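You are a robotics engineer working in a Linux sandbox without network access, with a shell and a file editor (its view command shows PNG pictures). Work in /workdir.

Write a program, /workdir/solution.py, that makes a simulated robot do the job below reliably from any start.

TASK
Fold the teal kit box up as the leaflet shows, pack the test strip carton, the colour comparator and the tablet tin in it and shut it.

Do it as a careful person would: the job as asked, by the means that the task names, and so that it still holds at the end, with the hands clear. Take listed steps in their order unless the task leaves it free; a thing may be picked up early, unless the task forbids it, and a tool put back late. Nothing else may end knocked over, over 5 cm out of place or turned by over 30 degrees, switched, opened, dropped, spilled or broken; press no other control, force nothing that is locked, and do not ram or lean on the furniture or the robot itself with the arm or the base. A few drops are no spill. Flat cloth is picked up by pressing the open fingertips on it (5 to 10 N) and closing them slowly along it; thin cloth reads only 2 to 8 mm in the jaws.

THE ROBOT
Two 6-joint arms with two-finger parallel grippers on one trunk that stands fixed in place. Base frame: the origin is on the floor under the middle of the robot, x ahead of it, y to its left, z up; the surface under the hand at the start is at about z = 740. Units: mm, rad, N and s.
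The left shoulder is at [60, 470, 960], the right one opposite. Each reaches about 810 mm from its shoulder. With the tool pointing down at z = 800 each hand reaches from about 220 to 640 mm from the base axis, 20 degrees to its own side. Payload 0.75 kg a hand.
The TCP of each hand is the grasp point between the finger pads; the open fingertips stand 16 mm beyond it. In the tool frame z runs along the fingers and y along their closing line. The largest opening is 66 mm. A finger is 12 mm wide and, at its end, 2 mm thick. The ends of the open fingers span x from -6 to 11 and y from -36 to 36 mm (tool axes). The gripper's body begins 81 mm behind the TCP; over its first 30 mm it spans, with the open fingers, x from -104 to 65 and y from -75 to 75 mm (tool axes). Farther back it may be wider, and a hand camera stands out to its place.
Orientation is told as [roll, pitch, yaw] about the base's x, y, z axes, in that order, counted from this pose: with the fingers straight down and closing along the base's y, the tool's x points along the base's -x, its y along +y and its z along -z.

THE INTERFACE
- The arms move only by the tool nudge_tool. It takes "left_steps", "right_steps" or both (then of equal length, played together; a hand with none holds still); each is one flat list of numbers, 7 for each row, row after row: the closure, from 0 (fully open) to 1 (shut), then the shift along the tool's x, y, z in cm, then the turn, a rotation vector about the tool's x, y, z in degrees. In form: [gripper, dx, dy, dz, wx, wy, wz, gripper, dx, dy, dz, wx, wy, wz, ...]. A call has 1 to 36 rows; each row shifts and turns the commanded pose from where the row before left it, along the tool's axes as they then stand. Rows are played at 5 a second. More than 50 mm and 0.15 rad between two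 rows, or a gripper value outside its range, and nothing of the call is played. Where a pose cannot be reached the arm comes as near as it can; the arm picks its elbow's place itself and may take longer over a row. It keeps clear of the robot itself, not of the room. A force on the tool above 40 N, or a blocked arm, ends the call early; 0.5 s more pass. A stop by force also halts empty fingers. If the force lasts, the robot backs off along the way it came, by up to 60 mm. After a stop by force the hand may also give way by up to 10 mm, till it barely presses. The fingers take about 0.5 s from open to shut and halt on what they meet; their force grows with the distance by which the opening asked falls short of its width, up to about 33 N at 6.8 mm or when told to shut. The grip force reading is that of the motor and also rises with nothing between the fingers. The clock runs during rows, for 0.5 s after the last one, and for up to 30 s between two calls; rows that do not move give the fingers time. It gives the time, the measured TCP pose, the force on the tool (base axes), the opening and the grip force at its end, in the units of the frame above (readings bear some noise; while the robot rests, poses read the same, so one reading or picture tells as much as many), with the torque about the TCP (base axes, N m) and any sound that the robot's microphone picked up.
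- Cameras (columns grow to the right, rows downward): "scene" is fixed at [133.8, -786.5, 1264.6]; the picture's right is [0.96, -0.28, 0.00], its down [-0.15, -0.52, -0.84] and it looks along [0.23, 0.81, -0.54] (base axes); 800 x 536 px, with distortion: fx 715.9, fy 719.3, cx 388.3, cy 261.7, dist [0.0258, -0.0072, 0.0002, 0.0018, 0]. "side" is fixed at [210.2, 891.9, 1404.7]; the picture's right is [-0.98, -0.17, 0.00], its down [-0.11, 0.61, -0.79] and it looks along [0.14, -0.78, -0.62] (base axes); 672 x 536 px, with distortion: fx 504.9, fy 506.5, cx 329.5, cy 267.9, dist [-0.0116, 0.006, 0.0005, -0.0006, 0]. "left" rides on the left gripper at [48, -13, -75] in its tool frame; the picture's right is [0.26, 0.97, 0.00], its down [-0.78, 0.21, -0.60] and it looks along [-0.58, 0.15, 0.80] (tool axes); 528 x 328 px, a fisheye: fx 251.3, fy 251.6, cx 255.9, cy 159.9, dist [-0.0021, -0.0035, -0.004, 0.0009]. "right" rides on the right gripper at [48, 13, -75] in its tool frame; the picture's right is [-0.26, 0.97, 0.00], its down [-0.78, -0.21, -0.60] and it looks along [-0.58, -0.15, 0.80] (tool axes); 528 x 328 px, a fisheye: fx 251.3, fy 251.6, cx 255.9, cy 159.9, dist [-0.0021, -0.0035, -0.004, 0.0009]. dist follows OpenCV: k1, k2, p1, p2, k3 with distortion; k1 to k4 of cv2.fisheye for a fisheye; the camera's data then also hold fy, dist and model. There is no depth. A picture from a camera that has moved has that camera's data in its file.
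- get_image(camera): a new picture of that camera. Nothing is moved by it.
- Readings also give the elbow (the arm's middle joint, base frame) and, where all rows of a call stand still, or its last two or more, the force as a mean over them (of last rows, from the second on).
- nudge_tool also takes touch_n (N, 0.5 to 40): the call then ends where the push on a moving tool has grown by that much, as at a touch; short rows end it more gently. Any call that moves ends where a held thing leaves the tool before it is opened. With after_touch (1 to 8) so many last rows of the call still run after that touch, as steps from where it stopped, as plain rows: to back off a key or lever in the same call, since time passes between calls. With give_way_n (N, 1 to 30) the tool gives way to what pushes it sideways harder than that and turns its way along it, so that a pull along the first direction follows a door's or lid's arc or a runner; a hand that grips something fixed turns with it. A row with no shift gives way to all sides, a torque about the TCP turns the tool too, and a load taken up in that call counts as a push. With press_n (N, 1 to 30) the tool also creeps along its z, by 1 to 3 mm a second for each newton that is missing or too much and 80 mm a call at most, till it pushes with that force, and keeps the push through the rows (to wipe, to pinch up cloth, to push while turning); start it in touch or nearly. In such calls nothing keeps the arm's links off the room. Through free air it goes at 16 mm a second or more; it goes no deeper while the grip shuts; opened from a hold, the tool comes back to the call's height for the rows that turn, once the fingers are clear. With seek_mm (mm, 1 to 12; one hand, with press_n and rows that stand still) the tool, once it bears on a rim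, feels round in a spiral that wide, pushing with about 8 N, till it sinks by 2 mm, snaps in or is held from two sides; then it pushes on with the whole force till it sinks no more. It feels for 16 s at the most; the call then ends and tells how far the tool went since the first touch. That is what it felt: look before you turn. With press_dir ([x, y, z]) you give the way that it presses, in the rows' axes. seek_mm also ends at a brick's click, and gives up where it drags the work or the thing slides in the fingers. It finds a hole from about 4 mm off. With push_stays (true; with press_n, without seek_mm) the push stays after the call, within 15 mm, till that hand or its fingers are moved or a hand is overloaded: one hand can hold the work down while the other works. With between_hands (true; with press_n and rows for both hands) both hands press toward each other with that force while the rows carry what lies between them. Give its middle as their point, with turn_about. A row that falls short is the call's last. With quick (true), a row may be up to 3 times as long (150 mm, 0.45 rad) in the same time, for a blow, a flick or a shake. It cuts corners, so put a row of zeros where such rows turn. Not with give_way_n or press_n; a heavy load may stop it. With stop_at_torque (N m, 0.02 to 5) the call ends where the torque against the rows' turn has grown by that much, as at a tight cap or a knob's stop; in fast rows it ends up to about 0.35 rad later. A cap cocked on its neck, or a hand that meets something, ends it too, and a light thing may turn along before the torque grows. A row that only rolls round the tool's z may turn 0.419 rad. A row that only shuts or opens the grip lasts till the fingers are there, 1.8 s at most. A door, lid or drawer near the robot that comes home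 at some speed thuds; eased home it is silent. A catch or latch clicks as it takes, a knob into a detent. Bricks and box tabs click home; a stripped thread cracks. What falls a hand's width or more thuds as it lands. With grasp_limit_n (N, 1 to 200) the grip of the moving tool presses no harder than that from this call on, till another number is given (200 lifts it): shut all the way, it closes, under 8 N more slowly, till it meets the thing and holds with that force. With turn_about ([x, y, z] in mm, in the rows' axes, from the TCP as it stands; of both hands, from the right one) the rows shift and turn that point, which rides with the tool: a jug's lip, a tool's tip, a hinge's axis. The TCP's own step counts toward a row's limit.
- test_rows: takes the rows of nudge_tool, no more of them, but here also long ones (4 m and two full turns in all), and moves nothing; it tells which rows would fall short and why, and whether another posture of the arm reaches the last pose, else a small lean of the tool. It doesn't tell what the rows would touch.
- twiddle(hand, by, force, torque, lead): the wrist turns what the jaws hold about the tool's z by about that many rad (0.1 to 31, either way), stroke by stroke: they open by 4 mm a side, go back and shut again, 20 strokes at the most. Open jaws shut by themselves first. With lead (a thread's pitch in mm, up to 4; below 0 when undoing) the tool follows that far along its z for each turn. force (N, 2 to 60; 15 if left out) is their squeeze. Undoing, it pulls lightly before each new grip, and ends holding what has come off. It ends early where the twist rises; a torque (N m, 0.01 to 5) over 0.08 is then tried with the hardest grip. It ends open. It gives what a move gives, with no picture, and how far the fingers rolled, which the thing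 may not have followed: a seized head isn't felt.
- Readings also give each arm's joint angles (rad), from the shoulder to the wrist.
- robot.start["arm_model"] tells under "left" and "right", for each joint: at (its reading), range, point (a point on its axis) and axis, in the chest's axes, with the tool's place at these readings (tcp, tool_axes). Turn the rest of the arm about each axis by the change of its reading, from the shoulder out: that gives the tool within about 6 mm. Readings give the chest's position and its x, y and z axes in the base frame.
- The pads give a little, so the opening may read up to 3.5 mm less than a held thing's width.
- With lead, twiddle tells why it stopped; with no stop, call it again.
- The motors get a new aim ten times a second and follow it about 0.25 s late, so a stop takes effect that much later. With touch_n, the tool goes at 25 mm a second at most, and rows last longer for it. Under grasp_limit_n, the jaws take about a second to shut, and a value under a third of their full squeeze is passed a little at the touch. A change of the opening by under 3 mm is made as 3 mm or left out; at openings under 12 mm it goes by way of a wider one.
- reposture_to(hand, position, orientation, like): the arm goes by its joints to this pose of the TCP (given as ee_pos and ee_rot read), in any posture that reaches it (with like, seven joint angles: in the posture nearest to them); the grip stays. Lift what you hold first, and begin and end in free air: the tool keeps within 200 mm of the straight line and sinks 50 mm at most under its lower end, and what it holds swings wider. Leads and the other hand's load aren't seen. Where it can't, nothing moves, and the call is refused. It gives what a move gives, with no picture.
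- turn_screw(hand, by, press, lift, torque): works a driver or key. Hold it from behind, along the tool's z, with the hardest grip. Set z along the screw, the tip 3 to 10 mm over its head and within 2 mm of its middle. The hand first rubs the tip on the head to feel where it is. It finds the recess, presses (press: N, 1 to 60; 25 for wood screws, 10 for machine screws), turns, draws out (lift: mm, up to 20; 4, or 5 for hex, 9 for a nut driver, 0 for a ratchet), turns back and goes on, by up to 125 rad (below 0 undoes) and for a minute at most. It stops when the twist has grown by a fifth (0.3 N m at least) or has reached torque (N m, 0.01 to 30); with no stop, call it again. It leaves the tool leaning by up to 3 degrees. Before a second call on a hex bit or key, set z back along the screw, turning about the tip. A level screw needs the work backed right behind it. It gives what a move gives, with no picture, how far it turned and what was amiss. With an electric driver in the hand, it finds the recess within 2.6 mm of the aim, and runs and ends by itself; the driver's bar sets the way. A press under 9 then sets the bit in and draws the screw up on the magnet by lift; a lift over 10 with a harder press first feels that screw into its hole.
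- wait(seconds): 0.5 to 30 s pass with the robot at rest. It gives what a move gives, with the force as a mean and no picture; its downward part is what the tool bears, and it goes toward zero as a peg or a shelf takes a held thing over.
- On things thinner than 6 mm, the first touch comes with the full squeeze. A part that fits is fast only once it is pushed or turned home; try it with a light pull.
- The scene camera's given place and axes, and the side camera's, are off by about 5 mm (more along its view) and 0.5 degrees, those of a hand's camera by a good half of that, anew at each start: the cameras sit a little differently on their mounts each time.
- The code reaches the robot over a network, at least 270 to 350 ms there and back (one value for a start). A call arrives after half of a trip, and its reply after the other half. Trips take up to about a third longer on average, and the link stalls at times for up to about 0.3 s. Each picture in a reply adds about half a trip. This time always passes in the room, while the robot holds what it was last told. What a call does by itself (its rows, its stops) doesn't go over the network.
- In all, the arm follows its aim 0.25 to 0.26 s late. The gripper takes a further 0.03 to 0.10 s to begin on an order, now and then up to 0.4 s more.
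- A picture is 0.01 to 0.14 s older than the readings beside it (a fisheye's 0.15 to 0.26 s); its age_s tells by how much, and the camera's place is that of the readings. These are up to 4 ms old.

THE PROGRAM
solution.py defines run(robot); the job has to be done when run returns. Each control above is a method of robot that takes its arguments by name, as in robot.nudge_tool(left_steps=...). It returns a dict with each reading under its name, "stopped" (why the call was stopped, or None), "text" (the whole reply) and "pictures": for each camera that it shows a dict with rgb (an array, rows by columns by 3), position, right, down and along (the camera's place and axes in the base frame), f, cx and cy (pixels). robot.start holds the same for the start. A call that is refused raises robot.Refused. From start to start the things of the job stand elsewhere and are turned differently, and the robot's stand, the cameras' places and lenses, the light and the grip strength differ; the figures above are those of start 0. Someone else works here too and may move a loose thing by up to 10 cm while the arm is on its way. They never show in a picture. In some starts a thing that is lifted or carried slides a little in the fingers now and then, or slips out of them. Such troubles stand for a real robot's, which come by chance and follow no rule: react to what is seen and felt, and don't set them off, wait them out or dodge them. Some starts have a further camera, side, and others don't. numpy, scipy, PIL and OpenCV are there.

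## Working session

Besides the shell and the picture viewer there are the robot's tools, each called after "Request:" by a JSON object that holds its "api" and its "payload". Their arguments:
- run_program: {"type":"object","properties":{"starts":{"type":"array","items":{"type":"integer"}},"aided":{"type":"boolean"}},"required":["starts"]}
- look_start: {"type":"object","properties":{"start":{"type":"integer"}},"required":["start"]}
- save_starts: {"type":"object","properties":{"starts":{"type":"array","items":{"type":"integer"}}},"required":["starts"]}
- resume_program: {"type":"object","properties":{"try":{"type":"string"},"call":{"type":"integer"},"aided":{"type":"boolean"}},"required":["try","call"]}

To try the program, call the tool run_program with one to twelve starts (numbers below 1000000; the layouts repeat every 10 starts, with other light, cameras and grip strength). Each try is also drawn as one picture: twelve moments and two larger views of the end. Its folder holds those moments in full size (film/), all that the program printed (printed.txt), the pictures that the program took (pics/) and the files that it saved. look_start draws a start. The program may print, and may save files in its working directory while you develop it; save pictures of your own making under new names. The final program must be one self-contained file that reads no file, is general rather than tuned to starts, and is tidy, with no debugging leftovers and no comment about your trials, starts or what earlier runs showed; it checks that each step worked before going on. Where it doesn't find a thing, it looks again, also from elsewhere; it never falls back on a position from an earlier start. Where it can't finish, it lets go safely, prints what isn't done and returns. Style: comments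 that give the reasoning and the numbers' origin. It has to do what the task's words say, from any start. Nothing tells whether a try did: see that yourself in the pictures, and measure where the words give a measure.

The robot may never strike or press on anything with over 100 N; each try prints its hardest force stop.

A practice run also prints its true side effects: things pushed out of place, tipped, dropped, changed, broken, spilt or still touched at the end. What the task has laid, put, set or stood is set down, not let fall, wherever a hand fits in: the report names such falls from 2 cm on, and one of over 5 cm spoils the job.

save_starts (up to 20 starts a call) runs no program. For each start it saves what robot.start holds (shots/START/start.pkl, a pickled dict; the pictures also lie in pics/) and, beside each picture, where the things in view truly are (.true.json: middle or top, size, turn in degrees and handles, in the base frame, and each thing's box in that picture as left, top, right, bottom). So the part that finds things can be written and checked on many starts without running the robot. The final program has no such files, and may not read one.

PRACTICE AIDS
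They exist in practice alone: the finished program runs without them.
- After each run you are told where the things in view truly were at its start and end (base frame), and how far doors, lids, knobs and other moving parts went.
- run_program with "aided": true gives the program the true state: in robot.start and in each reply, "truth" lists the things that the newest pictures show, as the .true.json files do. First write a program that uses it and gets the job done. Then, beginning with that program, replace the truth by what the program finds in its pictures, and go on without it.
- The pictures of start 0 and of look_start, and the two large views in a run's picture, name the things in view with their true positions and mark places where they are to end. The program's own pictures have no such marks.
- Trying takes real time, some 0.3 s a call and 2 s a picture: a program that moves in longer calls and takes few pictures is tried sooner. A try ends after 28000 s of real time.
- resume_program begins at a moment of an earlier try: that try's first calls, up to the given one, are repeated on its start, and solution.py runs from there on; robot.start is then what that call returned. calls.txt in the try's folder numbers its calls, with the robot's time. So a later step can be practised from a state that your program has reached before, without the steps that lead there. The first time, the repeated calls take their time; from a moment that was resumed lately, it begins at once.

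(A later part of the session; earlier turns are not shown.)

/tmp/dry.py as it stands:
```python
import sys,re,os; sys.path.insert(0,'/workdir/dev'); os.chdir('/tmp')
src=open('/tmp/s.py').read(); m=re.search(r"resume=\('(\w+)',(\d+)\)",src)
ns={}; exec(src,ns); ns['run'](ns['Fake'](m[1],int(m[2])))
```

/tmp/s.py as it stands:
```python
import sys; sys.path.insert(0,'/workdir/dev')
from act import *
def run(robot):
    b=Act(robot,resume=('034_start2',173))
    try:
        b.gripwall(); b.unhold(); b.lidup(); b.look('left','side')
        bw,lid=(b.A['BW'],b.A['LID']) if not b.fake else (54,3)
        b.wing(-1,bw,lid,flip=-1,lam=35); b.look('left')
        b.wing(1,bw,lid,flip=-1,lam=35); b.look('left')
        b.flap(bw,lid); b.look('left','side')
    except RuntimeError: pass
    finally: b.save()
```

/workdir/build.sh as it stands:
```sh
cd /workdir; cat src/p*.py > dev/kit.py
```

```bash
cd /workdir; cat src/p5*.py
```

```text
class Folder(Lookout):
    """Folds the box.

    A crease springs back to about 0.6 of the angle at which it was held for 8 s, so each one is
    held well beyond its place. Two numbers in a row such as (0, 40) are x and y in the box's frame.
    """

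    def reach_for(self, hand, aim, way=Z, far=80, near=14):
        """Comes up to an aim from one side and learns there by how much the arm falls short."""
        self.move({hand: [aim.but(way * far, swing=True), aim.but(way * near, step=20)]}, trim=True)

    def hold_down(self, hand, x, y, along, closing, force=20):
        aim = Aim(self.box.at(x, y, 3), self.box.tool(along, closing), 0)
        self.reach_for(hand, aim)
        self.holding[hand] = aim.but(force=-force * Z)
        self.move({hand: [aim, self.holding[hand]]}, 5)

    def bracing(self, force=0 * Z):
        """The holding hand's aim, with a force against the other hand's push."""
        return {hand: aim.but(force=aim.force + force) for hand, aim in self.holding.items()}

    def release(self):
        for hand in list(self.holding):
            aim = self.holding.pop(hand).but(force=0 * Z)
            aim.width = aim.width or 36 * (self.width(hand) > 5)
            self.move({hand: [aim, aim, aim.but(Z * 15), aim.but(Z * 15, back=100, step=30)]}, 6)

    def lies_at(self, x, y, yaw, slack=1):
        return (np.abs(self.box.pose - [x, y, np.radians(yaw)]) < slack * np.array([8, 10, .06])).all()

    def slide_blank(self, x, y, yaw):
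        """Drags the blank by two fingertips, one on the lid and one on the base. They slip a little."""
        goal = np.array([x, y, np.radians(yaw)])
        way = [Box(self.box.pose + u * (goal - self.box.pose)) for u in np.linspace(0, 1, 5)]
        aims = {}
        for hand, spot in (('left', 200), ('right', -40)):
            points = [box.at(0, spot, 3) for box in way]
            farthest = max(points, key=lambda point: np.linalg.norm(point - shoulder(hand)))
            axes = upright(hand, farthest + Z * 60) @ DOWN
            pull = 7 * unit(points[-1] - points[0])
            aims[hand] = [Aim(point, axes, 0, pull - 12 * Z) for point in points]
        first, last = ({hand: path[k].but(force=0 * Z) for hand, path in aims.items()} for k in (0, -1))
        self.move({hand: [aim.but(Z * 70, swing=True), aim.but(Z * 14, step=15)] for hand, aim in first.items()}, trim=True)
        self.move({hand: [first[hand], first[hand].but(force=-12 * Z), *path] for hand, path in aims.items()}, 6)
        self.move({hand: [aim, aim.but(Z * 15), aim.but(Z * 80, step=30)] for hand, aim in last.items()}, 6)

    # A panel that lies flat on the table is prised up by its edge: a fingertip slides along the
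    # table, pushes on the edge toward the hinge, and carries it up by friction.

    def edge_aims(self, hinge, out, length, axes, finger):
        """Gives the aim of a finger at the edge of a panel that stands at an angle, or deep behind it."""
        hinge = self.box.at(*hinge, HALF_CARD)
        across = np.cross(out, Z)
        along = unit(axes[:, 2] - across * (axes[:, 2] @ across))

        def at(angle, deep=0, gap=0, inward=0, onward=0, down=0, width=OPEN):
            radial, normal = out * cos(angle) + Z * sin(angle), Z * cos(angle) - out * sin(angle)
            behind = deep * (along if along @ normal < 0 else -radial)
            point = hinge + radial * length - normal * HALF_CARD + behind + gap * out
            return Aim(point, axes, width, onward * normal - inward * radial - down * Z, finger)

        return at

    def prise(self, hand, at, out, push, down, lift, top):
        self.reach_for(hand, at(0, gap=7))
        self.move({hand: [at(0, gap=7), at(0, gap=7, down=2), at(0, inward=3, down=2), at(0, inward=.7 * push, down=3)],
                   **self.bracing(out * .3 * push)}, 3)
        self.move({hand: at(0, inward=push, down=down), **self.bracing(out * .5 * push)}, 3)
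        self.move({hand: [at(a, inward=push, onward=lift * (1 + a / 40)) for a in range(0, top + 1, 5)]}, 6)
        self.wait(3)
        clear = at(top - 25, gap=12)
        self.move({hand: [at(top - 10, inward=4, onward=2), at(top - 20), clear, clear.but(Z * 80, step=30)], **self.bracing()}, 6)

    def take_side(self, name):
        """One hand holds the base down; the other, which is returned with its aims, works on a side wall.

        Each hand leans toward its own shoulder, so that the two keep clear of each other.
        """
        if name == 'near side':
            self.hold_down('right', 55, 30, [.15, .7, -1], Y, 23)
            hand, sx, axes = 'left', -1, self.box.tool([.21, -.15, -1], -X)
        else:
            self.hold_down('left', -45, -30, [.15, -.6, -1], Y, 23)
            hand, sx, axes = 'right', 1, self.box.tool([-.21, .32, -1], -X)
        out = sx * self.box.axes[:, 0]
        return hand, self.edge_aims((sx * BASE_X, -sx * 35), out, WALL, axes, -sx), out

    def prise_side(self, name):
        self.prise(*self.take_side(name), push=16 + 3 * self.tries, down=10, lift=3, top=40)

    def fold_side(self, name):
        """The finger goes behind the raised edge and takes the wall over to 135 degrees."""
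        hand, at, _ = self.take_side(name)
        start = min(self.box.angles[name], 65)
        deep = min(14, WALL * sin(start) - 1)
        self.reach_for(hand, at(start, deep, gap=12), near=10)
        rising = [at(a, np.interp(a, [start, 70], [deep, 14]), inward=np.interp(a, [45, 75], [6, 0]), onward=3)
                  for a in np.linspace(start, 90, 8)[1:]]
        # The hand closes half way, or its other finger would meet the base.
        over = [at(a, 14, onward=4, width=32) for a in np.linspace(90, 135, 5)]
        self.move({hand: [at(start, deep, gap=9), at(start, deep, inward=6, onward=1), *rising, *over]}, 7)
        self.wait(8)
        back = [at(a, 14, width=32) for a in np.linspace(135, 60, 5)]
        self.move({hand: [*back, back[-1].but(Z * 70, step=30)]}, 10)

    def fold_ear(self, name):
        """Pinches an ear from above, 40 mm from its hinge, and twists it in by 150 degrees."""
        sx, sy = (-1 if 'near' in name else 1), (-1 if 'front' in name else 1)
        if sy < 0:
            self.hold_down('left', 0, 60, [.15, -.55, -1], -X, 15)
        else:
            self.hold_down('right', 0, -48, [0, .45, -1], X, 15)
        hand = 'right' if sy < 0 else 'left'

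        def at(angle, width, x=104):
            twist = turn(Z * np.radians(sx * sy * angle))
            point = np.array([sx * x, sy * EAR_Y, 27]) + twist @ Y * sy * 40
            return Aim(self.box.at(*point), self.box.axes @ twist @ tool_axes(-Z, X * sx * sy), width)

        # The side wall leans outward, and the pinch draws it upright.
        start, top_x = self.box.angles[name], BASE_X + 45 * cos(self.box.angles[PANELS[name][0]])
        self.reach_for(hand, at(start, 34, top_x), far=70, near=38)
        self.move({hand: [at(start, 34, top_x), at(start, 16, 103), at(start, 0, 102), at(start, 0, 102)]}, 10)
        self.move({hand: [at(a, 0, np.interp(a, [0, 45], [102, 104])) for a in np.linspace(start, 150, 16)[1:]]}, 15)
        self.wait(8)
        self.move({hand: [*(at(a, 0) for a in range(140, 89, -10)), at(90, 20), at(90, 20), at(90, 20).but(Z * 70, step=30)]}, 15)

    # The front wall, the wall top and the inner wall lie in one strip, and are the right hand's.

    def hold_behind_front(self):
        self.hold_down('left', 0, 40, [.15, -.8, -1], -X)

    def strip_end(self):
        """The height of the strip's end over the table."""
        return self.box.on('inner wall', 0, INNER_END, -HALF_CARD)[2] - TABLE

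    def prise_strip(self):
        """The strip bends at all three creases, so that its end turns about a point 118 mm from the middle."""
        self.hold_behind_front()
        out = -self.box.axes[:, 1]
        at = self.edge_aims((0, -118), out, -INNER_END - 118, self.box.tool([0, .21, -1], Y), -1)
        self.prise('right', at, out, push=15 + 3 * self.tries, down=6, lift=2, top=30)

    def crease_strip(self):
        """Stands the strip up, pinches it across the wall top and creases that first.

        Left to itself, the strip would roll up at one of its two close creases only.
        """
        self.hold_behind_front()
        wall, bend = self.box.angles['front wall'], self.box.angles['wall top'] + self.box.angles['inner wall']

        def behind(wall, bend, deep, gap=0, push=0):
            edge = self.box.folded({'front wall': wall, 'wall top': .6 * bend, 'inner wall': .4 * bend})
            axes = self.box.tool([0, .21, -1], Y)
            point = edge.on('inner wall', 0, INNER_END, -HALF_CARD) + axes[:, 2] * deep - self.box.axes[:, 1] * gap
            return Aim(point, axes, OPEN, -push * edge.turns[INDEX['inner wall']] @ -Y, -1)

        def pinch(wall, top, width=0):
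            strip = self.box.folded({'front wall': wall, 'wall top': top, 'inner wall': 0})
            axes = strip.turns[INDEX['inner wall']] @ tool_axes(Y, Z)
            return Aim(strip.on('inner wall', 0, INNER_END + 57, -HALF_CARD * (width > 0)), axes, width, finger=-1)

        deep = min(14, self.strip_end() - 2)
        self.reach_for('right', behind(wall, bend, deep, gap=12), near=10)
        rising = [behind(wall + (40 - wall) * u, bend + (15 - bend) * u, deep + (14 - deep) * u, push=3 * (1 - u))
                  for u in np.linspace(0, 1, 5)]
        self.move({'right': [behind(wall, bend, deep, gap=9), *rising]}, 8, trim=True)
        self.move({'right': [behind(52, 15, 20), behind(62, 16, 35)]}, 8, trim=True)
        self.move({'right': [pinch(62, 16, 40), pinch(64, 14, 12), pinch(64, 14), pinch(64, 14)]}, 8)
        self.move({'right': [pinch(64 - 58 * u, 14 + 72 * u) for u in np.linspace(0, 1, 6)[1:]]
                   + [pinch(6, top) for top in (97, 108, 119)]}, 10)
        self.wait(8)
        rest = pinch(30, 72).but(width=30)
        self.move({'right': [pinch(20, 90), pinch(30, 72), rest, rest, rest.but(back=80, step=20)]}, 8)

    def roll_strip(self):
        """One finger raises the front wall from outside; closing, the other draws the inner wall in."""
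        self.hold_behind_front()

        def at(y, z, width, tilt=0, finger=-1):
            return Aim(self.box.at(0, y, z), self.box.tool([0, sin(tilt), -cos(tilt)], Y), width, finger=finger)

        def on_wall(angle, height, width, tilt):
            point = self.box.folded({'front wall': angle}).on('front wall', 0, -BASE_Y - height, -HALF_CARD)
            return at(0, 0, width, tilt).but(point - self.box.at(0, 0, 0))

        start = max(45, self.box.angles['front wall'] + 5)
        self.move({'right': [at(-150, 125, OPEN, 10).but(swing=True), at(-190, 110, OPEN, 25), at(-185, 60, OPEN, 25),
                             at(-165, 18, OPEN, 35).but(step=15)]}, trim=True)
        for path in ([at(-150, 6, OPEN, 35), at(-126, 6, OPEN, 35), on_wall(start - 5, 44, OPEN, 35), on_wall(start, 44, OPEN, 35)],
                     [on_wall(max(start, 60), 44, OPEN, 40), on_wall(75, 44, OPEN, 50)],
                     [on_wall(82, 44, OPEN, 58)],       # tilted so far, the upper finger clears the strip's end
                     [on_wall(80, 25, OPEN, 58)]):
            self.move({'right': path}, 6, trim=True)
        self.move({'right': [on_wall(82, 18, 62, 48), on_wall(84, 18, 52, 35), on_wall(86, 18, 43, 20), on_wall(88, 18, 34, 8),
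                             on_wall(89, 17, 24, 0), on_wall(90, 16, 16, 0)]}, 4)
        shut = at(-77, 16, 0, finger=0)
        for _ in range(5):
            self.move({'right': [shut] * 4}, 4)
            self.wait(6)
            if self.width('right') < 11:
                break
            # The inner wall has stuck half way. Its crease gives with time, and a lower grip has more leverage.
            self.move({'right': [at(-71, 22, 30, finger=0)] * 2}, 6, trim=True)
            self.move({'right': at(-70, 15, 30, finger=0)}, 4)
        # A hard grip flattens the double wall, so that its tabs pass their slots. Easing it lets them in.
        clicks = self.clicks
        for grip in (200, 14, 10, 8, 6, 5, 4, 3):
            self.move({'right': [shut.but(force=-15 * Z)] * 4}, 4, grasp_limit_n=grip)
            if self.clicks >= clicks + 2:
                break
        loose = shut.but(width=36)
        self.move({'right': [shut, loose, loose, loose.but(Z * 80, step=30)]}, 6, grasp_limit_n=200)

    # From here on the box is held by its double front wall.

    def front_wall_aim(self, box, tilt=0):
        """The grip on the front wall, with the box tipped forward about its front edge."""
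        tip = turn(X * np.radians(tilt))
        return Aim(box.at(*(tip @ [0, 5, 18] - Y * 83)), box.axes @ tip @ DOWN, 0)

    def hold_front_wall(self):
        grip = self.front_wall_aim(self.box)
        self.reach_for('right', grip.but(width=36), near=4)
        self.move({'right': [grip.but(width=36), grip, grip, grip]}, 6)
        self.holding['right'] = grip
        if not 6 < self.width('right') < 12:
            raise Setback('the front wall is not between the fingers')

    def shift_box(self, x, y, yaw):
        self.hold_front_wall()
        self.holding['right'] = self.front_wall_aim(Box([x, y, np.radians(yaw)]))
        self.move(self.holding, 8)

    def raise_back_wall(self):
        """Tipping the box lifts the flap off the table; the left hand's finger goes under it and swings the lid up."""
        self.hold_front_wall()

        def at(y, z, lean):
            return Aim(self.box.at(0, y, z), self.box.tool([0, -sin(lean), -cos(lean)], Y), OPEN, finger=1)

        def under(angle):
            return at(BASE_Y + 228 * cos(angle) + HALF_CARD * sin(angle), HALF_CARD + 228 * sin(angle) - HALF_CARD * cos(angle),
                      np.interp(angle, [25, 90], [45, 10]))

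        self.move({'left': at(355, 90, 45).but(swing=True)})
        self.move({'right': self.front_wall_aim(self.box, 7)}, 3)
        self.move({'left': at(355, 22, 45)}, 15, trim=True)
        self.move({'left': [at(345, 15, 45), at(312, 15, 45), under(10)]}, 10)
        self.holding['right'].force = -4 * Z
        self.move({'left': under(18), **self.holding}, 6)
        self.move({'left': [under(a) for a in np.linspace(18, 97, 9)[1:]]}, 15)
        self.wait(8)
        self.move({'left': [*(under(a) for a in np.linspace(97, 50, 5)[1:]), under(50).but(back=60)]}, 20)

    def pinch_and_fold(self, at, start, top, rest):
        """The left hand takes a panel between its fingers, holds it at the top angle and lets it come back."""
        self.hold_front_wall()
        path = [at(a) for a in (*np.linspace(start, top, 15), *np.linspace(top, rest, 6))]
        # Of the two ways round, the one that keeps the last joint farther from its stop.
        path = min(path, [aim.flipped() for aim in path], key=lambda aims: max(abs(aim.joints('left')[5]) for aim in aims))
        self.reach_for('left', path[0].but(width=60), -path[0].axes[:, 2], near=40)
        self.move({'left': [path[0].but(width=width) for width in (60, 20, 0, 0)]}, 10)
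        self.move({'left': path[1:15]}, 15)
        self.wait(8)
        loose = path[-1].but(width=26)
        self.move({'left': [*path[16:], loose, loose, loose.but(back=80, step=30)]}, 15)

    def fold_wing(self, name):
        """The fingers come along the wing's crease and take only its far corner, so that they fit between it and the lid.

        A wing that rests at less than 82 degrees lands on the side wall when the lid is shut.
        """
        sx = -1 if name == 'near wing' else 1

        def at(angle):
            box = self.box.folded({name: angle})
            axes = box.turns[INDEX[name]] @ tool_axes([-sx * sin(5), -cos(5), 0], -Z)
            return Aim(box.on(name, sx * (WING_X + 39), 256), axes, 0)

        self.pinch_and_fold(at, self.box.angles[name], 158, 90)

    def fold_flap(self):
        def at(angle):
            box = self.box.folded({'flap': angle})
            return Aim(box.on('flap', 0, FLAP_Y + 7), box.turns[INDEX['flap']] @ tool_axes(-Y, -Z), 0)

        self.pinch_and_fold(at, self.box.angles['flap'], 112, 68)

    def shut_lid(self):
        """The left hand swings the lid over from behind; the right tucks the flap in and presses the lid home."""
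        def from_behind(wall, lid, radius, pitch, width=0):
            point = self.box.folded({'back wall': wall, 'lid': lid}).on('lid', 0, LID_Y + radius, -HALF_CARD)
            axes = self.box.tool([0, -cos(pitch), -sin(pitch)], [0, sin(pitch), -cos(pitch)])
            return Aim(point, axes, width, finger=-1)

        def astride(lid, flap, on_lid, on_flap):
            """One fingertip on the lid and one on the flap, so far from the crease between them."""
            box = self.box.folded({'back wall': 90, 'lid': lid, 'flap': flap})
            upper, lower = box.on('lid', 0, FLAP_Y - on_lid, -HALF_CARD), box.on('flap', 0, FLAP_Y + on_flap, -HALF_CARD)
            axes = tool_axes(np.cross(upper - lower, self.box.axes[:, 0]), upper - lower)
            return Aim(upper, axes, np.linalg.norm(upper - lower), finger=1)

        ahead = -self.box.axes[:, 1]
        on_wall = Aim(self.box.at(0, -76, 60), self.box.tool([0, 1, -1.1], X), 50)
        self.reach_for('right', on_wall, far=50, near=12)
        self.holding['right'] = on_wall.but(force=-14 * Z)
        self.move({'right': [on_wall, self.holding['right']]}, 4)

        wall, lid = self.box.angles['back wall'], self.box.angles['lid']
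        under = from_behind(wall - 10, lid, 125, max(20, lid + 8))
        self.move({'left': [from_behind(0, 0, 0, 45).but(swing=True, tip=self.box.at(0, 340, 230)),
                            under.but(tip=self.box.at(0, 340, under.tip[2] - TABLE + 10))]}, trim=True)
        self.move({'left': under}, 15, trim=True)
        self.move({'left': [from_behind(a, lid, 125, max(20, lid + 8)) for a in np.linspace(wall, 90, 5)]}, 15, trim=True)
        self.move({'left': [from_behind(90, max(lid, 15), 120, 26), from_behind(90, max(lid, 30), 120, 32),
                            from_behind(90, max(lid, 32), 118, 42, OPEN)]}, 8, trim=True)
        # The upper finger slides down the lid, until the lower one can back up the back wall.
        self.move({'left': [from_behind(90, 42, 85, 52, OPEN), from_behind(90, 52, 47, 60, OPEN)]}, 8, trim=True)
        stop = from_behind(90, 54, 46, 35, OPEN)
        self.move({'left': stop}, 8, trim=True)

        self.holding = {'left': stop}
        waiting = astride(54, 55, 25, 32)
        self.move({'right': [on_wall, on_wall.but(Z * 5), on_wall.but(Z * 35 + ahead * 60, step=20)]}, 6)
        self.move({'right': [on_wall.but(Z * 105 + ahead * 80), waiting.but(back=60, swing=True), waiting.but(back=15)]}, trim=True)
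        # The flap's tip meets the front wall with the lid at 72 degrees. By then it has to point inward.
        for lid, flap, on_lid, on_flap in ((56, 60, 25, 32), (58, 80, 24, 28), (60, 100, 23, 26), (62, 118, 22, 24),
                                           (68, 118, 22, 24), (74, 118, 22, 23), (79, 112, 22, 20)):
            push = ahead * np.interp(flap, [60, 118], [0, 4])
            self.move({'right': astride(lid, flap, on_lid, on_flap), 'left': stop.but(force=push)}, 6, trim=True)
        # At the end one fingertip is on the wall top, and keeps the other from pushing the lid below it.
        flush = Aim(self.box.at(0, -68, 56), self.box.tool([0, .05, -1], Y), 18)
        self.move({'right': flush.but(Z * 27), 'left': stop}, 6, trim=True)
        self.move({'right': [flush, flush.but(force=-10 * Z)]}, 4)
        self.wait(8)
        self.holding = {'right': flush}
        self.move({'left': [stop.but(back=80), stop.but(Z * 80, back=80)]})
```

```bash
cd /workdir; cat src/p6*.py src/p7*.py; cat dev/shim.py; cat off.py; cat s.py; cat l.sh
```

```text
# Where each item goes in the box, with its long side across the box. That leaves room for the
# fingers between the items and the walls, and for the wings and the flap along the walls.
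SLOTS = {CARTON: (35, -26), COMPARATOR: (35, 33), TIN: (-54, 0)}
WHOLE_TABLE = (200, 700, -640, 680)
FAR = 530       # beyond this x an upright hand may come near the leaflet, or out of reach


def footprint(name, pose):
    length, width, _ = SIZE[name]
    corners = np.array(list(itertools.product((-length / 2, length / 2), (-width / 2, width / 2), (0,))))
    return corners @ turn(pose[2] * Z).T + [pose[0], pose[1], TABLE]


class Packer(Folder):
    """Moves the three items."""

    def search_items(self, names):
        """Each hand looks over its end of the table, in bands that overlap by half."""
        views = self.overview()
        for x, y in ((450, 230), (350, 305), (450, 380), (350, 455), (450, 530)):
            views += self.look_from({hand: self.perch(hand, x, y * side) for hand, side in SIDE.items()})
        for name in names:
            self.items[name] = find_item(name, views, WHOLE_TABLE)

    def grips(self, hand, name, pose, goal):
        """The aims at which the hand takes an item across its width, and sets it down at the goal."""
        def easier(aim, other):
            return min(aim, other, key=lambda aim: abs(aim.joints(hand)[5]))

        here, there = np.r_[pose[:2], self.floor(pose) + 4], np.r_[goal[:2], self.floor(goal) + 4]
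        yaw = goal[2] if name == TIN else pose[2]
        take = Aim(here, turn(Z * yaw) @ DOWN, OPEN)
        take = easier(take, take.flipped())
        # The gripper's housing stands out by 104 mm along the tool's -x. Leaning takes it back from the leaflet.
        if here[0] > FAR and take.axes[:, 0] @ unit([700, 50, here[2]] - here) < -.2:
            take.axes = take.axes @ turn(Y * np.radians(-20))
        take.axes = upright(hand, here + Z * 30, take.axes) @ take.axes
        put = easier(*(Aim(there, turn(Z * (goal[2] - yaw + flip)) @ take.axes, 0) for flip in (0, np.pi)))
        put.axes = upright(hand, there, put.axes) @ put.axes
        return take, put

    def floor(self, pose):
        x, y, _ = (np.r_[pose[:2], TABLE] - self.box.origin) @ self.box.axes
        return TABLE + 2 * HALF_CARD * (abs(x) < BASE_X and abs(y) < BASE_Y)

    def close_look(self, hand, name, pose, grip):
        """Two pictures with the fingertips 100 mm over an item, so that glare spoils one of them at most."""
        hover = grip.but(grip.axes[:, 0] * 12, back=115, width=OPEN)
        aside = grip.axes[:, 1] * np.sign(grip.axes[:, 1] @ (shoulder(hand) - grip.tip)) * 70
        views = self.look_from({hand: hover.but(aside + Z * 25)}) + self.look_from({hand: hover})
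        return find_item(name, views, (pose[0] - 60, pose[0] + 60, pose[1] - 60, pose[1] + 60), self.floor(pose))

    def move_item(self, name, goal):
        """Carries an item to the goal, as low as the things on the way allow, and sets it down."""
        pose, self.items[name] = self.items[name], None
        hand, other = ('left', 'right') if pose[1] > self.box.pose[1] + 40 else ('right', 'left')
        self.move({hand: self.perch(hand, 400, np.clip(pose[1], -540, 540)).but(swing=True),
                   other: self.perch(other, 380, 330 * SIDE[other]).but(swing=True)})
        for _ in range(4):
            before, pose = pose, self.close_look(hand, name, pose, self.grips(hand, name, pose, goal)[0])
            if pose is None:
                raise Setback(f'the {name} is no longer where it was')
            if np.linalg.norm((pose - before)[:2]) < 5 and abs(wrap(pose[2] - before[2], np.pi)) < .1:
                break
        take, put = self.grips(hand, name, pose, goal)
        width = SIZE[name][1]
        self.move({hand: take.but(back=30)}, 15, trim=True)
        self.move({hand: take}, 8, trim=True)
        # 15 N holds the items, which weigh under 1 N, and does not crush the carton.
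        self.move({hand: [take.but(width=0)] * 7}, grasp_limit_n=15)
        self.carrying = hand
        self.check_grip(name)
        self.move({hand: [take.but(Z * 10, width=0, step=8), *self.carry(take.but(width=0), put)]}, 20, trim=True)
        self.check_grip(name)
        self.move({hand: put.but(Z * 8)}, 10, trim=True)
        self.move({hand: [put, put.but(force=-3 * Z), put.but(force=-3 * Z)]}, 4)
        self.check_grip(name)
        self.carrying = None
        loose = put.but(width=min(OPEN, width + 12))
        self.move({hand: [put, loose, loose, loose, loose.but(back=30), loose.but(back=80, step=25)]}, 8, grasp_limit_n=200)
        self.items[name] = self.close_look(hand, name, goal, put)
        self.move({hand: self.here(hand).but(Z * 110 + unit(shoulder(hand) - put.tip) * 40)})

    def check_grip(self, name):
        """The pads give, so the opening reads up to 3.5 mm less than the item's width."""
        if not -7 < self.width(self.carrying) - SIZE[name][1] < 4:
            raise Setback(f'the {name} is not between the fingers')

    def carry(self, take, put):
        """The way from one aim to the other: 35 mm up, which clears the other items, or 20 mm over the card."""
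        card = self.box.place(EDGE_POINTS[:, 0].astype(int), EDGE_POINTS[:, 2:5])
        turning = np.r_[min(take.tip[0], 440), take.tip[1:]]
        line = np.linspace(turning, put.tip, 2 + int(np.linalg.norm(put.tip - turning) / 20))
        heights = []
        for point in line:
            near = card[np.linalg.norm((card - point)[:, :2], axis=1) < 75]
            heights.append(max([35, *(near[:, 2] + 20 - TABLE)]))
        # Rising all the way up to the highest point and sinking after it keeps the way smooth.
        heights = np.minimum(np.maximum.accumulate(heights), np.maximum.accumulate(heights[::-1])[::-1])
        # The item is turned while the hand moves in from the leaflet, joint by joint, which cannot wind the wrist up.
        return [take.but(Z * heights[0]),
                *(put.but(tip=point + Z * height, swing=not k) for k, (point, height) in enumerate(zip(line, heights)))]

    def in_the_way(self, name):
        """The blank and the hands that fold it need y from -250 to 390. A far item is fetched too, to be packed upright."""
        pose = self.items[name]
        corners = footprint(name, pose)
        return pose[0] > FAR or (corners[:, 1].max() > -250 and corners[:, 1].min() < 390)

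    def set_aside(self, name):
        pose = self.items[name]
        others = [other[:2] for key, other in self.items.items() if key != name and other is not None]
        rows = (450,) if pose[1] > self.box.pose[1] + 40 else (-320, -420)
        spots = [np.array(spot) for spot in itertools.product(range(330, 511, 20), rows)]
        self.move_item(name, np.r_[min(spots, key=lambda spot: np.linalg.norm(spot - pose[:2]) + sum(
            20 * max(0, 115 - np.linalg.norm(spot - other)) for other in others)), 0])

    def is_packed(self, name):
        if self.items[name] is None:
            return False
        x, y, _ = ((footprint(name, self.items[name]) - self.box.origin) @ self.box.axes).T
        return np.abs(x).max() < 90 and -62 < y.min() and y.max() < 72

    def pack(self, name):
        self.move_item(name, np.r_[self.box.at(*SLOTS[name], 0)[:2], self.box.pose[2]])


# At this x, y and yaw both arms reach every fold, and their grippers clear the robot's stand.
WORK_POSE = (365, -2, -5)
LOCKED = {'near side': 89, 'far side': 89, 'front wall': 90, 'wall top': 82, 'inner wall': 98}


class Job(Packer):
    """The steps in the leaflet's order, each made until the pictures show that it has worked."""

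    def step(self, what, done, make, *arguments, expected=(), most=5):
        for self.tries in range(most + 1):
            if done():
                return
            if self.tries == most:
                raise Unfinished(f'could not {what}')
            try:
                make(*arguments)
                self.release()
            except Setback:
                self.let_go()
            self.survey(expected)

    def let_go(self):
        """Opens each hand a little, draws it back along its fingers and lifts it."""
        self.holding, self.carrying = {}, None
        for hand in SIDE:
            loose = self.here(hand).but(width=min(OPEN, self.width(hand) + 20))
            if loose.tip[2] < TABLE + 220:
                try:
                    self.move({hand: [loose] * 3 + [loose.but(back=70), loose.but(Z * 60, back=70)]}, 12, grasp_limit_n=200)
                except Setback:
                    pass

    def item_step(self, what, name, done, make):
        def look_and_make():
            if self.items.get(name) is None:
                self.search_items([name])
            if self.items[name] is not None and not done(name):
                make(name)

        self.step(f'{what} the {name}', lambda: self.items.get(name) is not None and done(name), look_and_make)

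    def fold_step(self, name, least, make, *arguments, expected):
        self.step(f'fold the {name}', lambda: self.box.angles[name] > least, make, *arguments, expected=expected)

    def place_step(self, make, *pose):
        self.step('bring the box within reach', lambda: self.lies_at(*pose, slack=1 + self.tries / 4), make, *pose)

    def clear_table(self):
        self.search_items(SIZE)
        for name in SIZE:
            self.item_step('set aside', name, lambda name: not self.in_the_way(name), self.set_aside)

    def fold_sides(self):
        # The near side needs table under the finger, and room for the wrist before the robot's stand.
        farther = (max(412, (self.table_edge or 265) + 177), -2, -8)
        for name, pose in (('near side', farther), ('far side', WORK_POSE)):
            self.place_step(self.slide_blank, *pose)
            self.fold_step(name, 11, self.prise_side, name, expected={name: 22})
            self.fold_step(name, 70, self.fold_side, name, expected={name: 80})

    def fold_ears(self):
        for name in ('far front ear', 'near front ear', 'far back ear', 'near back ear'):
            self.fold_step(name, 75, self.fold_ear, name, expected={name: 90})

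    def fold_front(self):
        strip = ('front wall', 'wall top', 'inner wall')

        def bend():
            return self.box.angles['wall top'] + self.box.angles['inner wall']

        self.place_step(self.slide_blank, *WORK_POSE)
        self.step('lift the front wall', lambda: self.strip_end() > 8, self.prise_strip, expected=dict(zip(strip, (1, 7, 8))))
        self.step('crease the front wall', lambda: bend() > 45, self.crease_strip, expected=dict(zip(strip, (27, 61, 7))))
        # Only the tabs can keep the front wall upright: without them it springs back to about 50 degrees.
        self.step('lock the front wall', lambda: self.box.angles['front wall'] > 78 and bend() > 150, self.roll_strip,
                  expected=LOCKED)
        self.box = self.box.folded(LOCKED)

    def fold_lid(self):
        self.place_step(self.shift_box, *WORK_POSE)
        self.fold_step('back wall', 30, self.raise_back_wall, expected={'back wall': 39, 'lid': 0})
        for name in ('near wing', 'far wing'):
            self.fold_step(name, 74, self.fold_wing, name, expected={'back wall': 39, name: 83})
        self.fold_step('flap', 50, self.fold_flap, expected={'back wall': 39, 'lid': 0, 'flap': 65})

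    def pack_items(self):
        for name in SLOTS:
            self.item_step('pack', name, self.is_packed, self.pack)

    def shut(self):
        self.place_step(self.shift_box, *WORK_POSE)
        self.step('shut the lid', lambda: self.box.angles['back wall'] + self.box.angles['lid'] > 175, self.shut_lid,
                  expected={'back wall': 90, 'lid': 90, 'flap': 90})


def run(robot):
    job = Job(robot)
    try:
        for stage in (job.calibrate, job.clear_table, job.fold_sides, job.fold_ears, job.fold_front, job.fold_lid,
                      job.pack_items, job.shut):
            stage()
    except (Setback, Unfinished, robot.Refused) as trouble:
        job.let_go()
        print(f'Not done: {trouble}.')
"""dev only: logging, records, checkpoints"""
import pickle, os, sys, time, zlib
import kit
from kit import *
from scipy.spatial import cKDTree
np.set_printoptions(precision=1,suppress=True,linewidth=200)
LOG=open('log.txt','w')
def log(*a): print(*a,file=LOG,flush=True)
AB={'near side':'LS','far side':'RS','near front ear':'LFE','far front ear':'RFE','near back ear':'LBE','far back ear':'RBE','front wall':'FW','wall top':'WT','inner wall':'IW','back wall':'BW','lid':'LID','near wing':'LW','far wing':'RW','flap':'FL'}
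TN={'left side':'near side','right side':'far side','left front ear':'near front ear','right front ear':'far front ear','left back ear':'near back ear','right back ear':'far back ear','left lid wing':'near wing','right lid wing':'far wing','lid flap':'flap'}
def _box(x,y,z,n=4): return np.array([[a,b,c] for a in np.linspace(*x,n) for b in np.linspace(*y,n) for c in np.linspace(*z,n)])
def cloud(h,q,w):
    p,R=forward(h,q); wr=p-R[:,2]*200; el=shoulder(h)+turn(-SIDE[h]*q[0]*Z)@turn((q[1]+CRANK)*Y)@Z*UPPER_ARM; P=[]
    for sg in (-1,1):
        for z in np.linspace(16,-45,9):
            u=(16-z)/61; P+=[[x,sg*(w/2+y),z] for x in (-6-18*u,0,6+22*u) for y in (0,2+20*u)]
        P+=list(_box((-20,20),(sg*w/2,sg*(w/2+40)),(-60,-81),3))
    P=np.r_[P,_box((-22,30),(-68,68),(-81,-111),6),_box((-25,30),(-30,30),(-111,-200),5),_box((-106,-55),(-22,22),(-100,-140)),_box((40,64),(-13*SIDE[h]-11,-13*SIDE[h]+11),(-68,-92),3)]
    P=P@R.T+p; d=unit(el-wr); a=unit(np.cross(d,Z)); b=np.cross(d,a)
    return np.r_[P,[wr+d*t+28*(a*np.cos(f)+b*np.sin(f)) for t in np.arange(-20,300,20) for f in np.arange(8)*np.pi/4]]
I=lambda v:','.join(str(int(round(x))) for x in v)
class Shim:
    verbose=True; check=False
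    def setup(s,resume=None):
        s.n=0; s.T={}; s.A={}; s.shown={}; s.pics=[]; s.marks={}; s.t0=time.process_time()
        if resume:
            run,n=resume; st=pickle.loads(pickle.load(open(f'/workdir/runs/{run}/marks.pkl','rb'))[n]); vars(s).update(st); s.pics=[]; s.marks={}
        s.truth(s.robot.start); return s
    def truth(s,r):
        for t in r.get('truth',[]):
            k=t['name'].replace('teal kit box ',''); k=TN.get(k,k); s.T[k]=t
            if k in AB: s.A[k]=t['now']
    def tpose(s):
        t=s.T.get('teal kit box'); return None if t is None else np.array([*t['centre'][:2],np.radians(t['yaw'])])
    def changes(s):
        out=[]
        for k,v in s.A.items():
            if abs(v-s.shown.get(k,0))>=2: s.shown[k]=v; out.append(f'{AB[k]}={v:.0f}')
        for k in ('teal kit box',CARTON,TIN,COMPARATOR):
            if k in s.T:
                t=s.T[k]; b=np.array([*t['centre'],t['yaw'],t['tilt']])
                if np.abs(b-s.shown.get(k,0)).max()>2.5: s.shown[k]=b; out.append(f"{k.split()[-1][:4]}=[{I(b)}]")
        return ' '.join(out)
    def call(s,control,**a):
        r=super().call(control,**a); s.n+=1; s.truth(r)
        if r.get('stopped'): log(s.n,'  STOP',r['stopped'][:100])
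        for k in r:
            if k=='heard' or 'out of reach' in k: log(s.n,'  NOTE',k,str(r[k])[:100])
        return r
    def view(s,camera):
        v=super().view(camera); s.pics.append(dict(n=s.n,camera=camera,picture=v.picture,A=dict(s.A),T=dict(s.T),cal=s.calibration.copy(),box=s.box and (s.box.pose,s.box.angles))); v.n=s.n; return v
    def move(s,paths,*a,**k):
        f=sys._getframe(1); tag=f'{f.f_code.co_name}:{f.f_lineno}'; s.trace={h:[] for h in SIDE}
        try: super().move(paths,*a,**k)
        finally:
            h=next((h for h in paths if h not in s.holding),list(paths)[0]); c=s.changes()
            if s.box and s.verbose and (c or s.verbose>1):
                arm=s.arms[h]; B=s.box.axes; p=fingertips(h,arm.read_joints(s.reading)+arm.offsets)[0]; aim=paths[h][-1] if isinstance(paths[h],list) else paths[h]
                log(s.n,tag,f"{h[0]} p={I(B.T@(p-s.box.origin))} e={I(B.T@(p-aim.tip))} w={s.width(h):.0f}",c)
    def mark(s,tag=''):
        s.marks[s.n]=pickle.dumps({k:v for k,v in vars(s).items() if k not in('robot','pics','marks')}); log(s.n,'MARK',tag,f"t={s.reading['time_s']:.0f}")
    def save(s):
        pickle.dump(s.marks,open('marks.pkl','wb')); pickle.dump(dict(pics=s.pics,mounts=s.mounts,cal=s.calibration),open('pics.pkl','wb')); log('cpu',round(time.process_time()-s.t0),'calls',s.n)
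class Fake:
    """stands in for the robot: the arms go where they are told; reports clearances"""
    def __init__(s,start):
        s.start=start; s.r={k:v for k,v in start.items() if k!='pictures'}; s.r['stopped']=None; s.warn=[]
        s.pose={h:(np.array(start[h+'_ee_pos'],float),Rotation.from_euler('xyz',start[h+'_ee_rot']).as_matrix()@DOWN) for h in SIDE}; s.w={h:66 for h in SIDE}; s.job=None; s.q={}
    def wait(s,**k): return s.r
    def nudge_tool(s,**k):
        rows={h:np.reshape(k[h+'_steps'],(-1,7)) for h in SIDE if h+'_steps' in k}; W=dict(reach=0,gap=999,j5=9,lim=9,body=999,table=999,easel=999,card=999,jump=0)
        for i in range(len(next(iter(rows.values())))):
            for h,r in rows.items():
                p,R=s.pose[h]; p,R=s.pose[h]=(p+R@r[i,1:4]*10,R@turn(np.radians(r[i,4:]))); s.w[h]=66*(1-r[i,0]); q=inverse(h,p,R)
                W['jump']=max(W['jump'],np.abs(q-s.q.get(h,q)).max()); s.q[h]=q
                W['reach']=max(W['reach'],np.linalg.norm(p-R[:,2]*200-shoulder(h))); W['j5']=min(W['j5'],q[4]); W['lim']=min(W['lim'],(q-LOWEST).min(),(HIGHEST-q).min())
            C={h:cloud(h,inverse(h,*s.pose[h]),s.w[h]) for h in SIDE}; W['gap']=min(W['gap'],cKDTree(C['left']).query(C['right'])[0].min())
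            for h in rows:
                c=C[h]; W['body']=min(W['body'],np.hypot(np.maximum(c[:,0]-180,0),np.maximum(c[:,2]-835,0)).min())
                if not s.job.arms[h].force.any(): W['table']=min(W['table'],c[162:,2].min()-740)
                m=(np.abs(c[:,1]-100)<350)&(c[:,2]<1010)
                if m.any(): W['easel']=min(W['easel'],(595+.6*(c[m,2]-740)-c[m,0]).min())
                if s.job.box is not None and s.transit:
                    P=s.job.box.place(EDGE_POINTS[:,0].astype(int),EDGE_POINTS[:,2:5]); W['card']=min(W['card'],cKDTree(P).query(c)[0].min())
        for h in rows:
            p,R=s.pose[h]; s.r=dict(s.r); s.r[h+'_ee_pos']=p; s.r[h+'_ee_rot']=Rotation.from_matrix(R@DOWN).as_euler('xyz'); s.r[h+'_grip_width']=s.w[h]
        bad=' '.join(f'{k}={W[k]:.2f}' for k,b in (('reach',W['reach']>598),('gap',W['gap']<20),('j5',W['j5']<.2),('lim',W['lim']<.03),('body',W['body']<12),('table',W['table']<15),('easel',W['easel']<10),('card',W['card']<15),('jump',W['jump']>.4)) if b)
        if bad:
            f=sys._getframe(1)
            while f.f_code.co_name in('call','move','look_from'): f=f.f_back
            s.warn.append(f'{f.f_code.co_name}:{f.f_lineno} {"".join(h[0] for h in rows)} {bad}')
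        return s.r
    transit=False
import sys,os,glob,pickle; sys.path.insert(0,'/workdir/dev'); sys.path.insert(0,'/workdir'); os.chdir('/tmp')
from shim import *
from util import sheet
os.chdir('/workdir')
def runs(n): return sorted(glob.glob(f'/workdir/runs/{n:03d}_*'))
def pics(run):
    d=pickle.load(open((runs(run)[0] if isinstance(run,int) else run)+'/pics.pkl','rb'))
    for p in d['pics']: p['view']=lambda p=p:View(p['camera'],p['picture'],d['mounts'],d['cal']); p['cal']=d['cal']
    return d['pics']
def bgr(v): return np.ascontiguousarray(v.picture['rgb'][:,:,::-1])
def draw(v,box,k=1):
    im=cv2.resize(bgr(v),None,fx=k,fy=k,interpolation=cv2.INTER_CUBIC); _,_,px,nr=expected_edges(v,box); o=find_edges(v,px,nr,3)
    for p,f in zip(px,o): cv2.circle(im,tuple(int(x) for x in (p+.5)*k),1,(0,0,255) if np.isnan(f) else (0,255,255),-1)
    return im
"""condensed logs: python3 s.py [run number] """
import sys,glob,re
R=sorted(glob.glob('/workdir/runs/*')); n=int(sys.argv[1]) if len(sys.argv)>1 else int(R[-1].split('/')[-1][:3])
for r in sorted(glob.glob(f'/workdir/runs/{n:03d}_*')):
    out=[]
    for l in open(r+'/log.txt'):
        l=re.sub(r'\s+',' ',l).strip().replace("'",'')
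        if 'MARK' in l or 'click, click' in l or 'left the tool' in l and 'LET' not in l: continue
        if ' survey ' in l and 'err' in l:
            e=[abs(int(x)) for x in re.search(r'err (\S+)',l)[1].split(',')]; A=re.findall(r'(\w+)=(-?\d+)/(-?\d+)',l)
            if max(e[:2])<4 and e[2]<2 and all(abs(int(a)-int(b))<7 or k in('WT','IW') or (k=='FL' and (int(b)<0 or int(b)>80)) for k,a,b in A):
                t=' '.join(f'{k}{b}' for k,a,b in A if k not in('LID',) and not k.endswith('E')); out+=[t]*bool(t); continue
        if ' close ' in l or ' search ' in l:
            if 'None' not in l and max(abs(int(x)) for x in re.findall(r'-?\d+',l.split(' ',2)[2]))<5: continue
        out.append('\n  '+l[:170]+'\n ' if not l.startswith(('cal','cpu','END')) else l[:170])
    print('==',r.split('/')[-1],' | '.join(out).replace('\n  | \n','\n').replace('| \n','\n'))
    p=[l for l in open(r+'/printed.txt').read().split('\n') if l.strip()]
    if p: print('PRINTED',*p[-4:],sep='\n')
# ./l.sh [count of last runs] [width]
for r in $(ls /workdir/runs|tail -${1:-1}); do echo "== $r"; cat /workdir/runs/$r/log.txt | cut -c1-${2:-260} | sed "s/  */ /g; s/\[ /[/g; s/ \]/]/g; s/np.float64//g; s/'//g" | uniq; grep -v '^$' /workdir/runs/$r/printed.txt | tail -4; done
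```

```bash
cd /workdir; sh build.sh; cp solution.py dev/stub_last.py; cp dev/kit.py solution.py; cat ed.py; cat dry.py; cat util.py
```

```text
def sub(f,a,b,n=1):
    import glob
    f=glob.glob('/workdir/src/p%s*'%f)[0] if isinstance(f,int) else f
    s=open(f).read(); assert s.count(a)>=1,(f,a); assert n==0 or s.count(a)==1,('many',a); open(f,'w').write(s.replace(a,b))
def between(f,a,b,new):
    import glob
    f=glob.glob('/workdir/src/p%s*'%f)[0] if isinstance(f,int) else f
    s=open(f).read(); i=s.index(a); j=s.index(b,i+1) if b else len(s); open(f,'w').write(s[:i]+new+s[j:])
import sys,os; sys.path.insert(0,'/workdir/dev'); sys.path.insert(0,'/workdir'); os.chdir('/tmp')
from shim import *
import util, collections
class Dry(Job):
    def view(s,c): return None
    def overview(s): s.robot.transit=True; v=super().overview(); s.robot.transit=False; return v
    def calibrate(s):
        t=s.T['teal kit box']; s.box=Box([*t['centre'][:2],np.radians(t['yaw'])]); s.table_edge=s.edge; s.overview()
        s.real={n:np.array([*s.T[n]['centre'][:2],np.radians(s.T[n]['yaw'])]) for n in SIZE}
    def survey(s,expected=(),**k): s.box=s.box.folded(dict(expected)); s.overview()
    def search_items(s,names):
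        for y in (280,410,540): s.look_from({h:s.perch(h,400,y*sd) for h,sd in SIDE.items()})
        s.items.update({n:s.real[n] for n in names})
    def close_look(s,hand,name,pose,grip):
        kit.find_item=lambda *a,**k:pose
        s.real[name]=pose; return super().close_look(hand,name,pose,grip)
    def check_grip(s,n): pass
    def width(s,h): return 8.5 if s.reading[h+'_grip_width']<1 and sys._getframe(1).f_code.co_name!='release' else s.reading[h+'_grip_width']
    def slide_blank(s,x,y,yaw): super().slide_blank(x,y,yaw); s.box=Box([x,y,np.radians(yaw)],s.box.angles)
    def move(s,paths,*a,**k):
        p=list(paths.values())[0]; p=p if isinstance(p,list) else [p]
        if sys._getframe(1).f_code.co_name in('reach_for',) and p[0].swing:
            s.robot.transit=True; super().move({list(paths)[0]:p[0]}); s.robot.transit=False
        super().move(paths,*a,**k)
seen=collections.defaultdict(list)
for st in map(int,sys.argv[1:]):
    f=Fake(util.load(st)); j=Dry(f); f.job=j; j.T=util.truth(st); j.edge=240
    for stage in (j.calibrate,j.clear_table,j.fold_sides,j.fold_ears,j.fold_front,j.fold_lid,j.pack_items,j.shut): stage()
    for w in dict.fromkeys(f.warn): seen[w].append(st)
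for w,l in seen.items(): print(w,l)
import pickle,cv2,numpy as np,json,glob
def load(s): return pickle.load(open(f'/workdir/shots/{s}/start.pkl','rb'))
def truth(s):
    T={}
    for f in glob.glob(f'/workdir/shots/{s}/pics/*.true.json'):
        for t in json.load(open(f))['things']: T[t['name']]=t
    return T
def proj(c,P):
    P=np.asarray(P,float); d=P-np.asarray(c['position'])
    x=d@np.asarray(c['right']);y=d@np.asarray(c['down']);z=d@np.asarray(c['along'])
    k=c['dist']
    if c['model']=='fisheye':
        r=np.hypot(x,y)+1e-9; th=np.arctan2(r,z); t2=th*th
        td=th*(1+t2*(k[0]+t2*(k[1]+t2*(k[2]+t2*k[3]))))
        u,v=x/r*td,y/r*td
    else:
        a,b=x/z,y/z;r2=a*a+b*b;g=1+r2*(k[0]+r2*(k[1]+r2*k[4]))
        u=a*g+2*k[2]*a*b+k[3]*(r2+2*a*a); v=b*g+k[2]*(r2+2*b*b)+2*k[3]*a*b
    return np.stack([c['f']*u+c['cx'],c['fy']*v+c['cy']],-1)
def rect(c,ctr,yaw,z,xr,yr,s=2):
    xs=np.arange(xr[0],xr[1],1/s); ys=np.arange(yr[1],yr[0],-1/s)
    X,Y=np.meshgrid(xs,ys); a=np.radians(yaw)
    P=np.stack([ctr[0]+X*np.cos(a)-Y*np.sin(a),ctr[1]+X*np.sin(a)+Y*np.cos(a),X*0+z],-1)
    uv=proj(c,P).astype(np.float32)
    return cv2.remap(np.ascontiguousarray(c['rgb'][:,:,::-1]),uv[...,0],uv[...,1],cv2.INTER_CUBIC)
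import sys; sys.path.insert(0,'/workdir/dev')
def lastrun(): return sorted(glob.glob('/workdir/runs/*'),key=lambda s:int(s.split('/')[-1].split('_')[0]))[-1].split('/')[-1]
def rec(run=None):
    run=run or lastrun()
    if isinstance(run,int): run=glob.glob(f'/workdir/runs/{run:03d}_*')[0].split('/')[-1]
    return pickle.load(open(f'/workdir/runs/{run}/rec.pkl','rb'))
def sheet(ims,cols,out='/workdir/v/a.png',size=None):
    size=size or (max(i.shape[1] for i in ims),max(i.shape[0] for i in ims))
    o=[]
    for i in ims:
        k=min(size[0]/i.shape[1],size[1]/i.shape[0]); i=cv2.resize(i,None,fx=k,fy=k,interpolation=cv2.INTER_AREA if k<1 else cv2.INTER_CUBIC)[:size[1],:size[0]]
        t=np.zeros((size[1],size[0],3),np.uint8); t[:i.shape[0],:i.shape[1]]=i; o.append(t)
    while len(o)%cols: o.append(o[0]*0)
    cv2.imwrite(out,np.vstack([np.hstack(o[i:i+cols]) for i in range(0,len(o),cols)]))
def bgr(c): return np.ascontiguousarray(c['rgb'][:,:,::-1])
```

Request:
{"api": "run_program", "payload": {"starts": [7]}}

```text
start 7: the program ran to its end; ended at 515 s after 192 calls; force stops 0; side effects: none; picture: runs/046_start7/film.png
truly, at the start (base frame, mm): teal kit box middle [390.0, -102.0, 741.0], turned -8.0 degrees; test strip carton middle [604.0, -270.0, 750.0], turned 143.0 degrees; teal kit box inside top [390.0, -100.0, 743.0], turned -8.0 degrees; colour comparator middle [507.0, 349.0, 751.0], turned -95.0 degrees; tablet tin middle [379.0, -441.0, 750.0], turned -24.0 degrees; teal kit box inner wall middle [366.0, -268.0, 741.0], turned to -0.0 degrees (shut 90.0, open 0.0); teal kit box wall top middle [370.0, -239.0, 741.0], turned to -0.0 degrees (shut 90.0, open 0.0); teal kit box front wall middle [374.0, -209.0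, 741.0], turned to -0.0 degrees (shut 90.0, open 0.0); teal kit box back wall middle [405.0, 5.0, 741.0], turned to -0.0 degrees (shut 90.0, open 0.0); teal kit box left back ear middle [278.0, 23.0, 741.0], turned to 0.0 degrees (shut 90.0, open 0.0); teal kit box left lid wing middle [304.0, 127.0, 741.0], turned to 0.0 degrees (shut 90.0, open 0.0); teal kit box lid middle [420.0, 107.0, 741.0], turned to 0.0 degrees (shut 90.0, open 0.0); teal kit box right front ear middle [501.0, -227.0, 741.0], turned to -0.0 degrees (shut 90.0, open 0.0); teal kit box left front ear middle [248.0, -190.0, 741.0], turned to -0.0 degrees (shut 90.0, open 0.0); teal kit box left side middle [263.0, -84.0, 741.0], turned to 0.0 degrees (shut 90.0, open 0.0); teal kit box lid flap middle [434.0, 205.0, 741.0], turned to 0.0 degrees (shut 90.0, open 0.0)
truly, at the end (base frame, mm): teal kit box middle [349.0, 11.0, 742.0], turned -10.0 degrees; test strip carton middle [501.0, -323.0, 750.0], turned -180.0 degrees; teal kit box inside top [350.0, 13.0, 743.0], turned -10.0 degrees; colour comparator middle [503.0, 447.0, 751.0], turned -1.0 degrees; tablet tin middle [379.0, -441.0, 750.0], turned -24.0 degrees; teal kit box left back ear middle [264.0, 136.0, 768.0], turned to -0.9 degrees (shut 90.0, open 0.0); teal kit box inner wall middle [319.0, -154.0, 742.0], turned to 0.0 degrees (shut 90.0, open 0.0); teal kit box wall top middle [325.0, -125.0, 742.0], turned to 0.0 degrees (shut 90.0, open 0.0); teal kit box back wall middle [369.0, 117.0, 742.0], turned to -0.0 degrees (shut 90.0, open 0.0); teal kit box front wall middle [330.0, -96.0, 742.0], turned to 0.1 degrees (shut 90.0, open 0.0); teal kit box lid middle [387.0, 219.0, 741.0], turned to 0.0 degrees (shut 90.0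, open 0.0); teal kit box left front ear middle [225.0, -76.0, 768.0], turned to -0.9 degrees (shut 90.0, open 0.0); teal kit box right front ear middle [456.0, -118.0, 744.0], turned to 0.5 degrees (shut 90.0, open 0.0); teal kit box left lid wing middle [272.0, 243.0, 742.0], turned to 0.3 degrees (shut 90.0, open 0.0); teal kit box left side middle [245.0, 30.0, 768.0], turned to 79.9 degrees (shut 90.0, open 0.0); teal kit box right back ear middle [494.0, 94.0, 744.0], turned to 0.3 degrees (shut 90.0, open 0.0)
truly, parts that move: teal kit box inner wall turns from 90 (shut) to 0 (open) degrees: -0 at the start, -0 to -0 on the way, 0 at the end; teal kit box wall top turns from 90 (shut) to 0 (open) degrees: -0 at the start, -0 to -0 on the way, 0 at the end; teal kit box front wall turns from 90 (shut) to 0 (open) degrees: -0 at the start, -0 to 0.1 on the way, 0.1 at the end; teal kit box back wall turns from 90 (shut) to 0 (open) degrees: -0 at the start, -0 to 0.1 on the way, -0 at the end; teal kit box left back ear turns from 90 (shut) to 0 (open) degrees: 0 at the start, -3.5 to 0.2 on the way, -0.9 at the end; teal kit box left lid wing turns from 90 (shut) to 0 (open) degrees: 0 at the start, 0 to 0.3 on the way, 0.3 at the end; teal kit box lid turns from 90 (shut) to 0 (open) degrees: 0 at the start, -0.1 to 0 on the way, 0 at the end; teal kit box right front ear turns from 90 (shut) to 0 (open) degrees: -0 at the start, -0 to 0.6 on the way, 0.5 at the end
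Not done: could not fold the far side.
```

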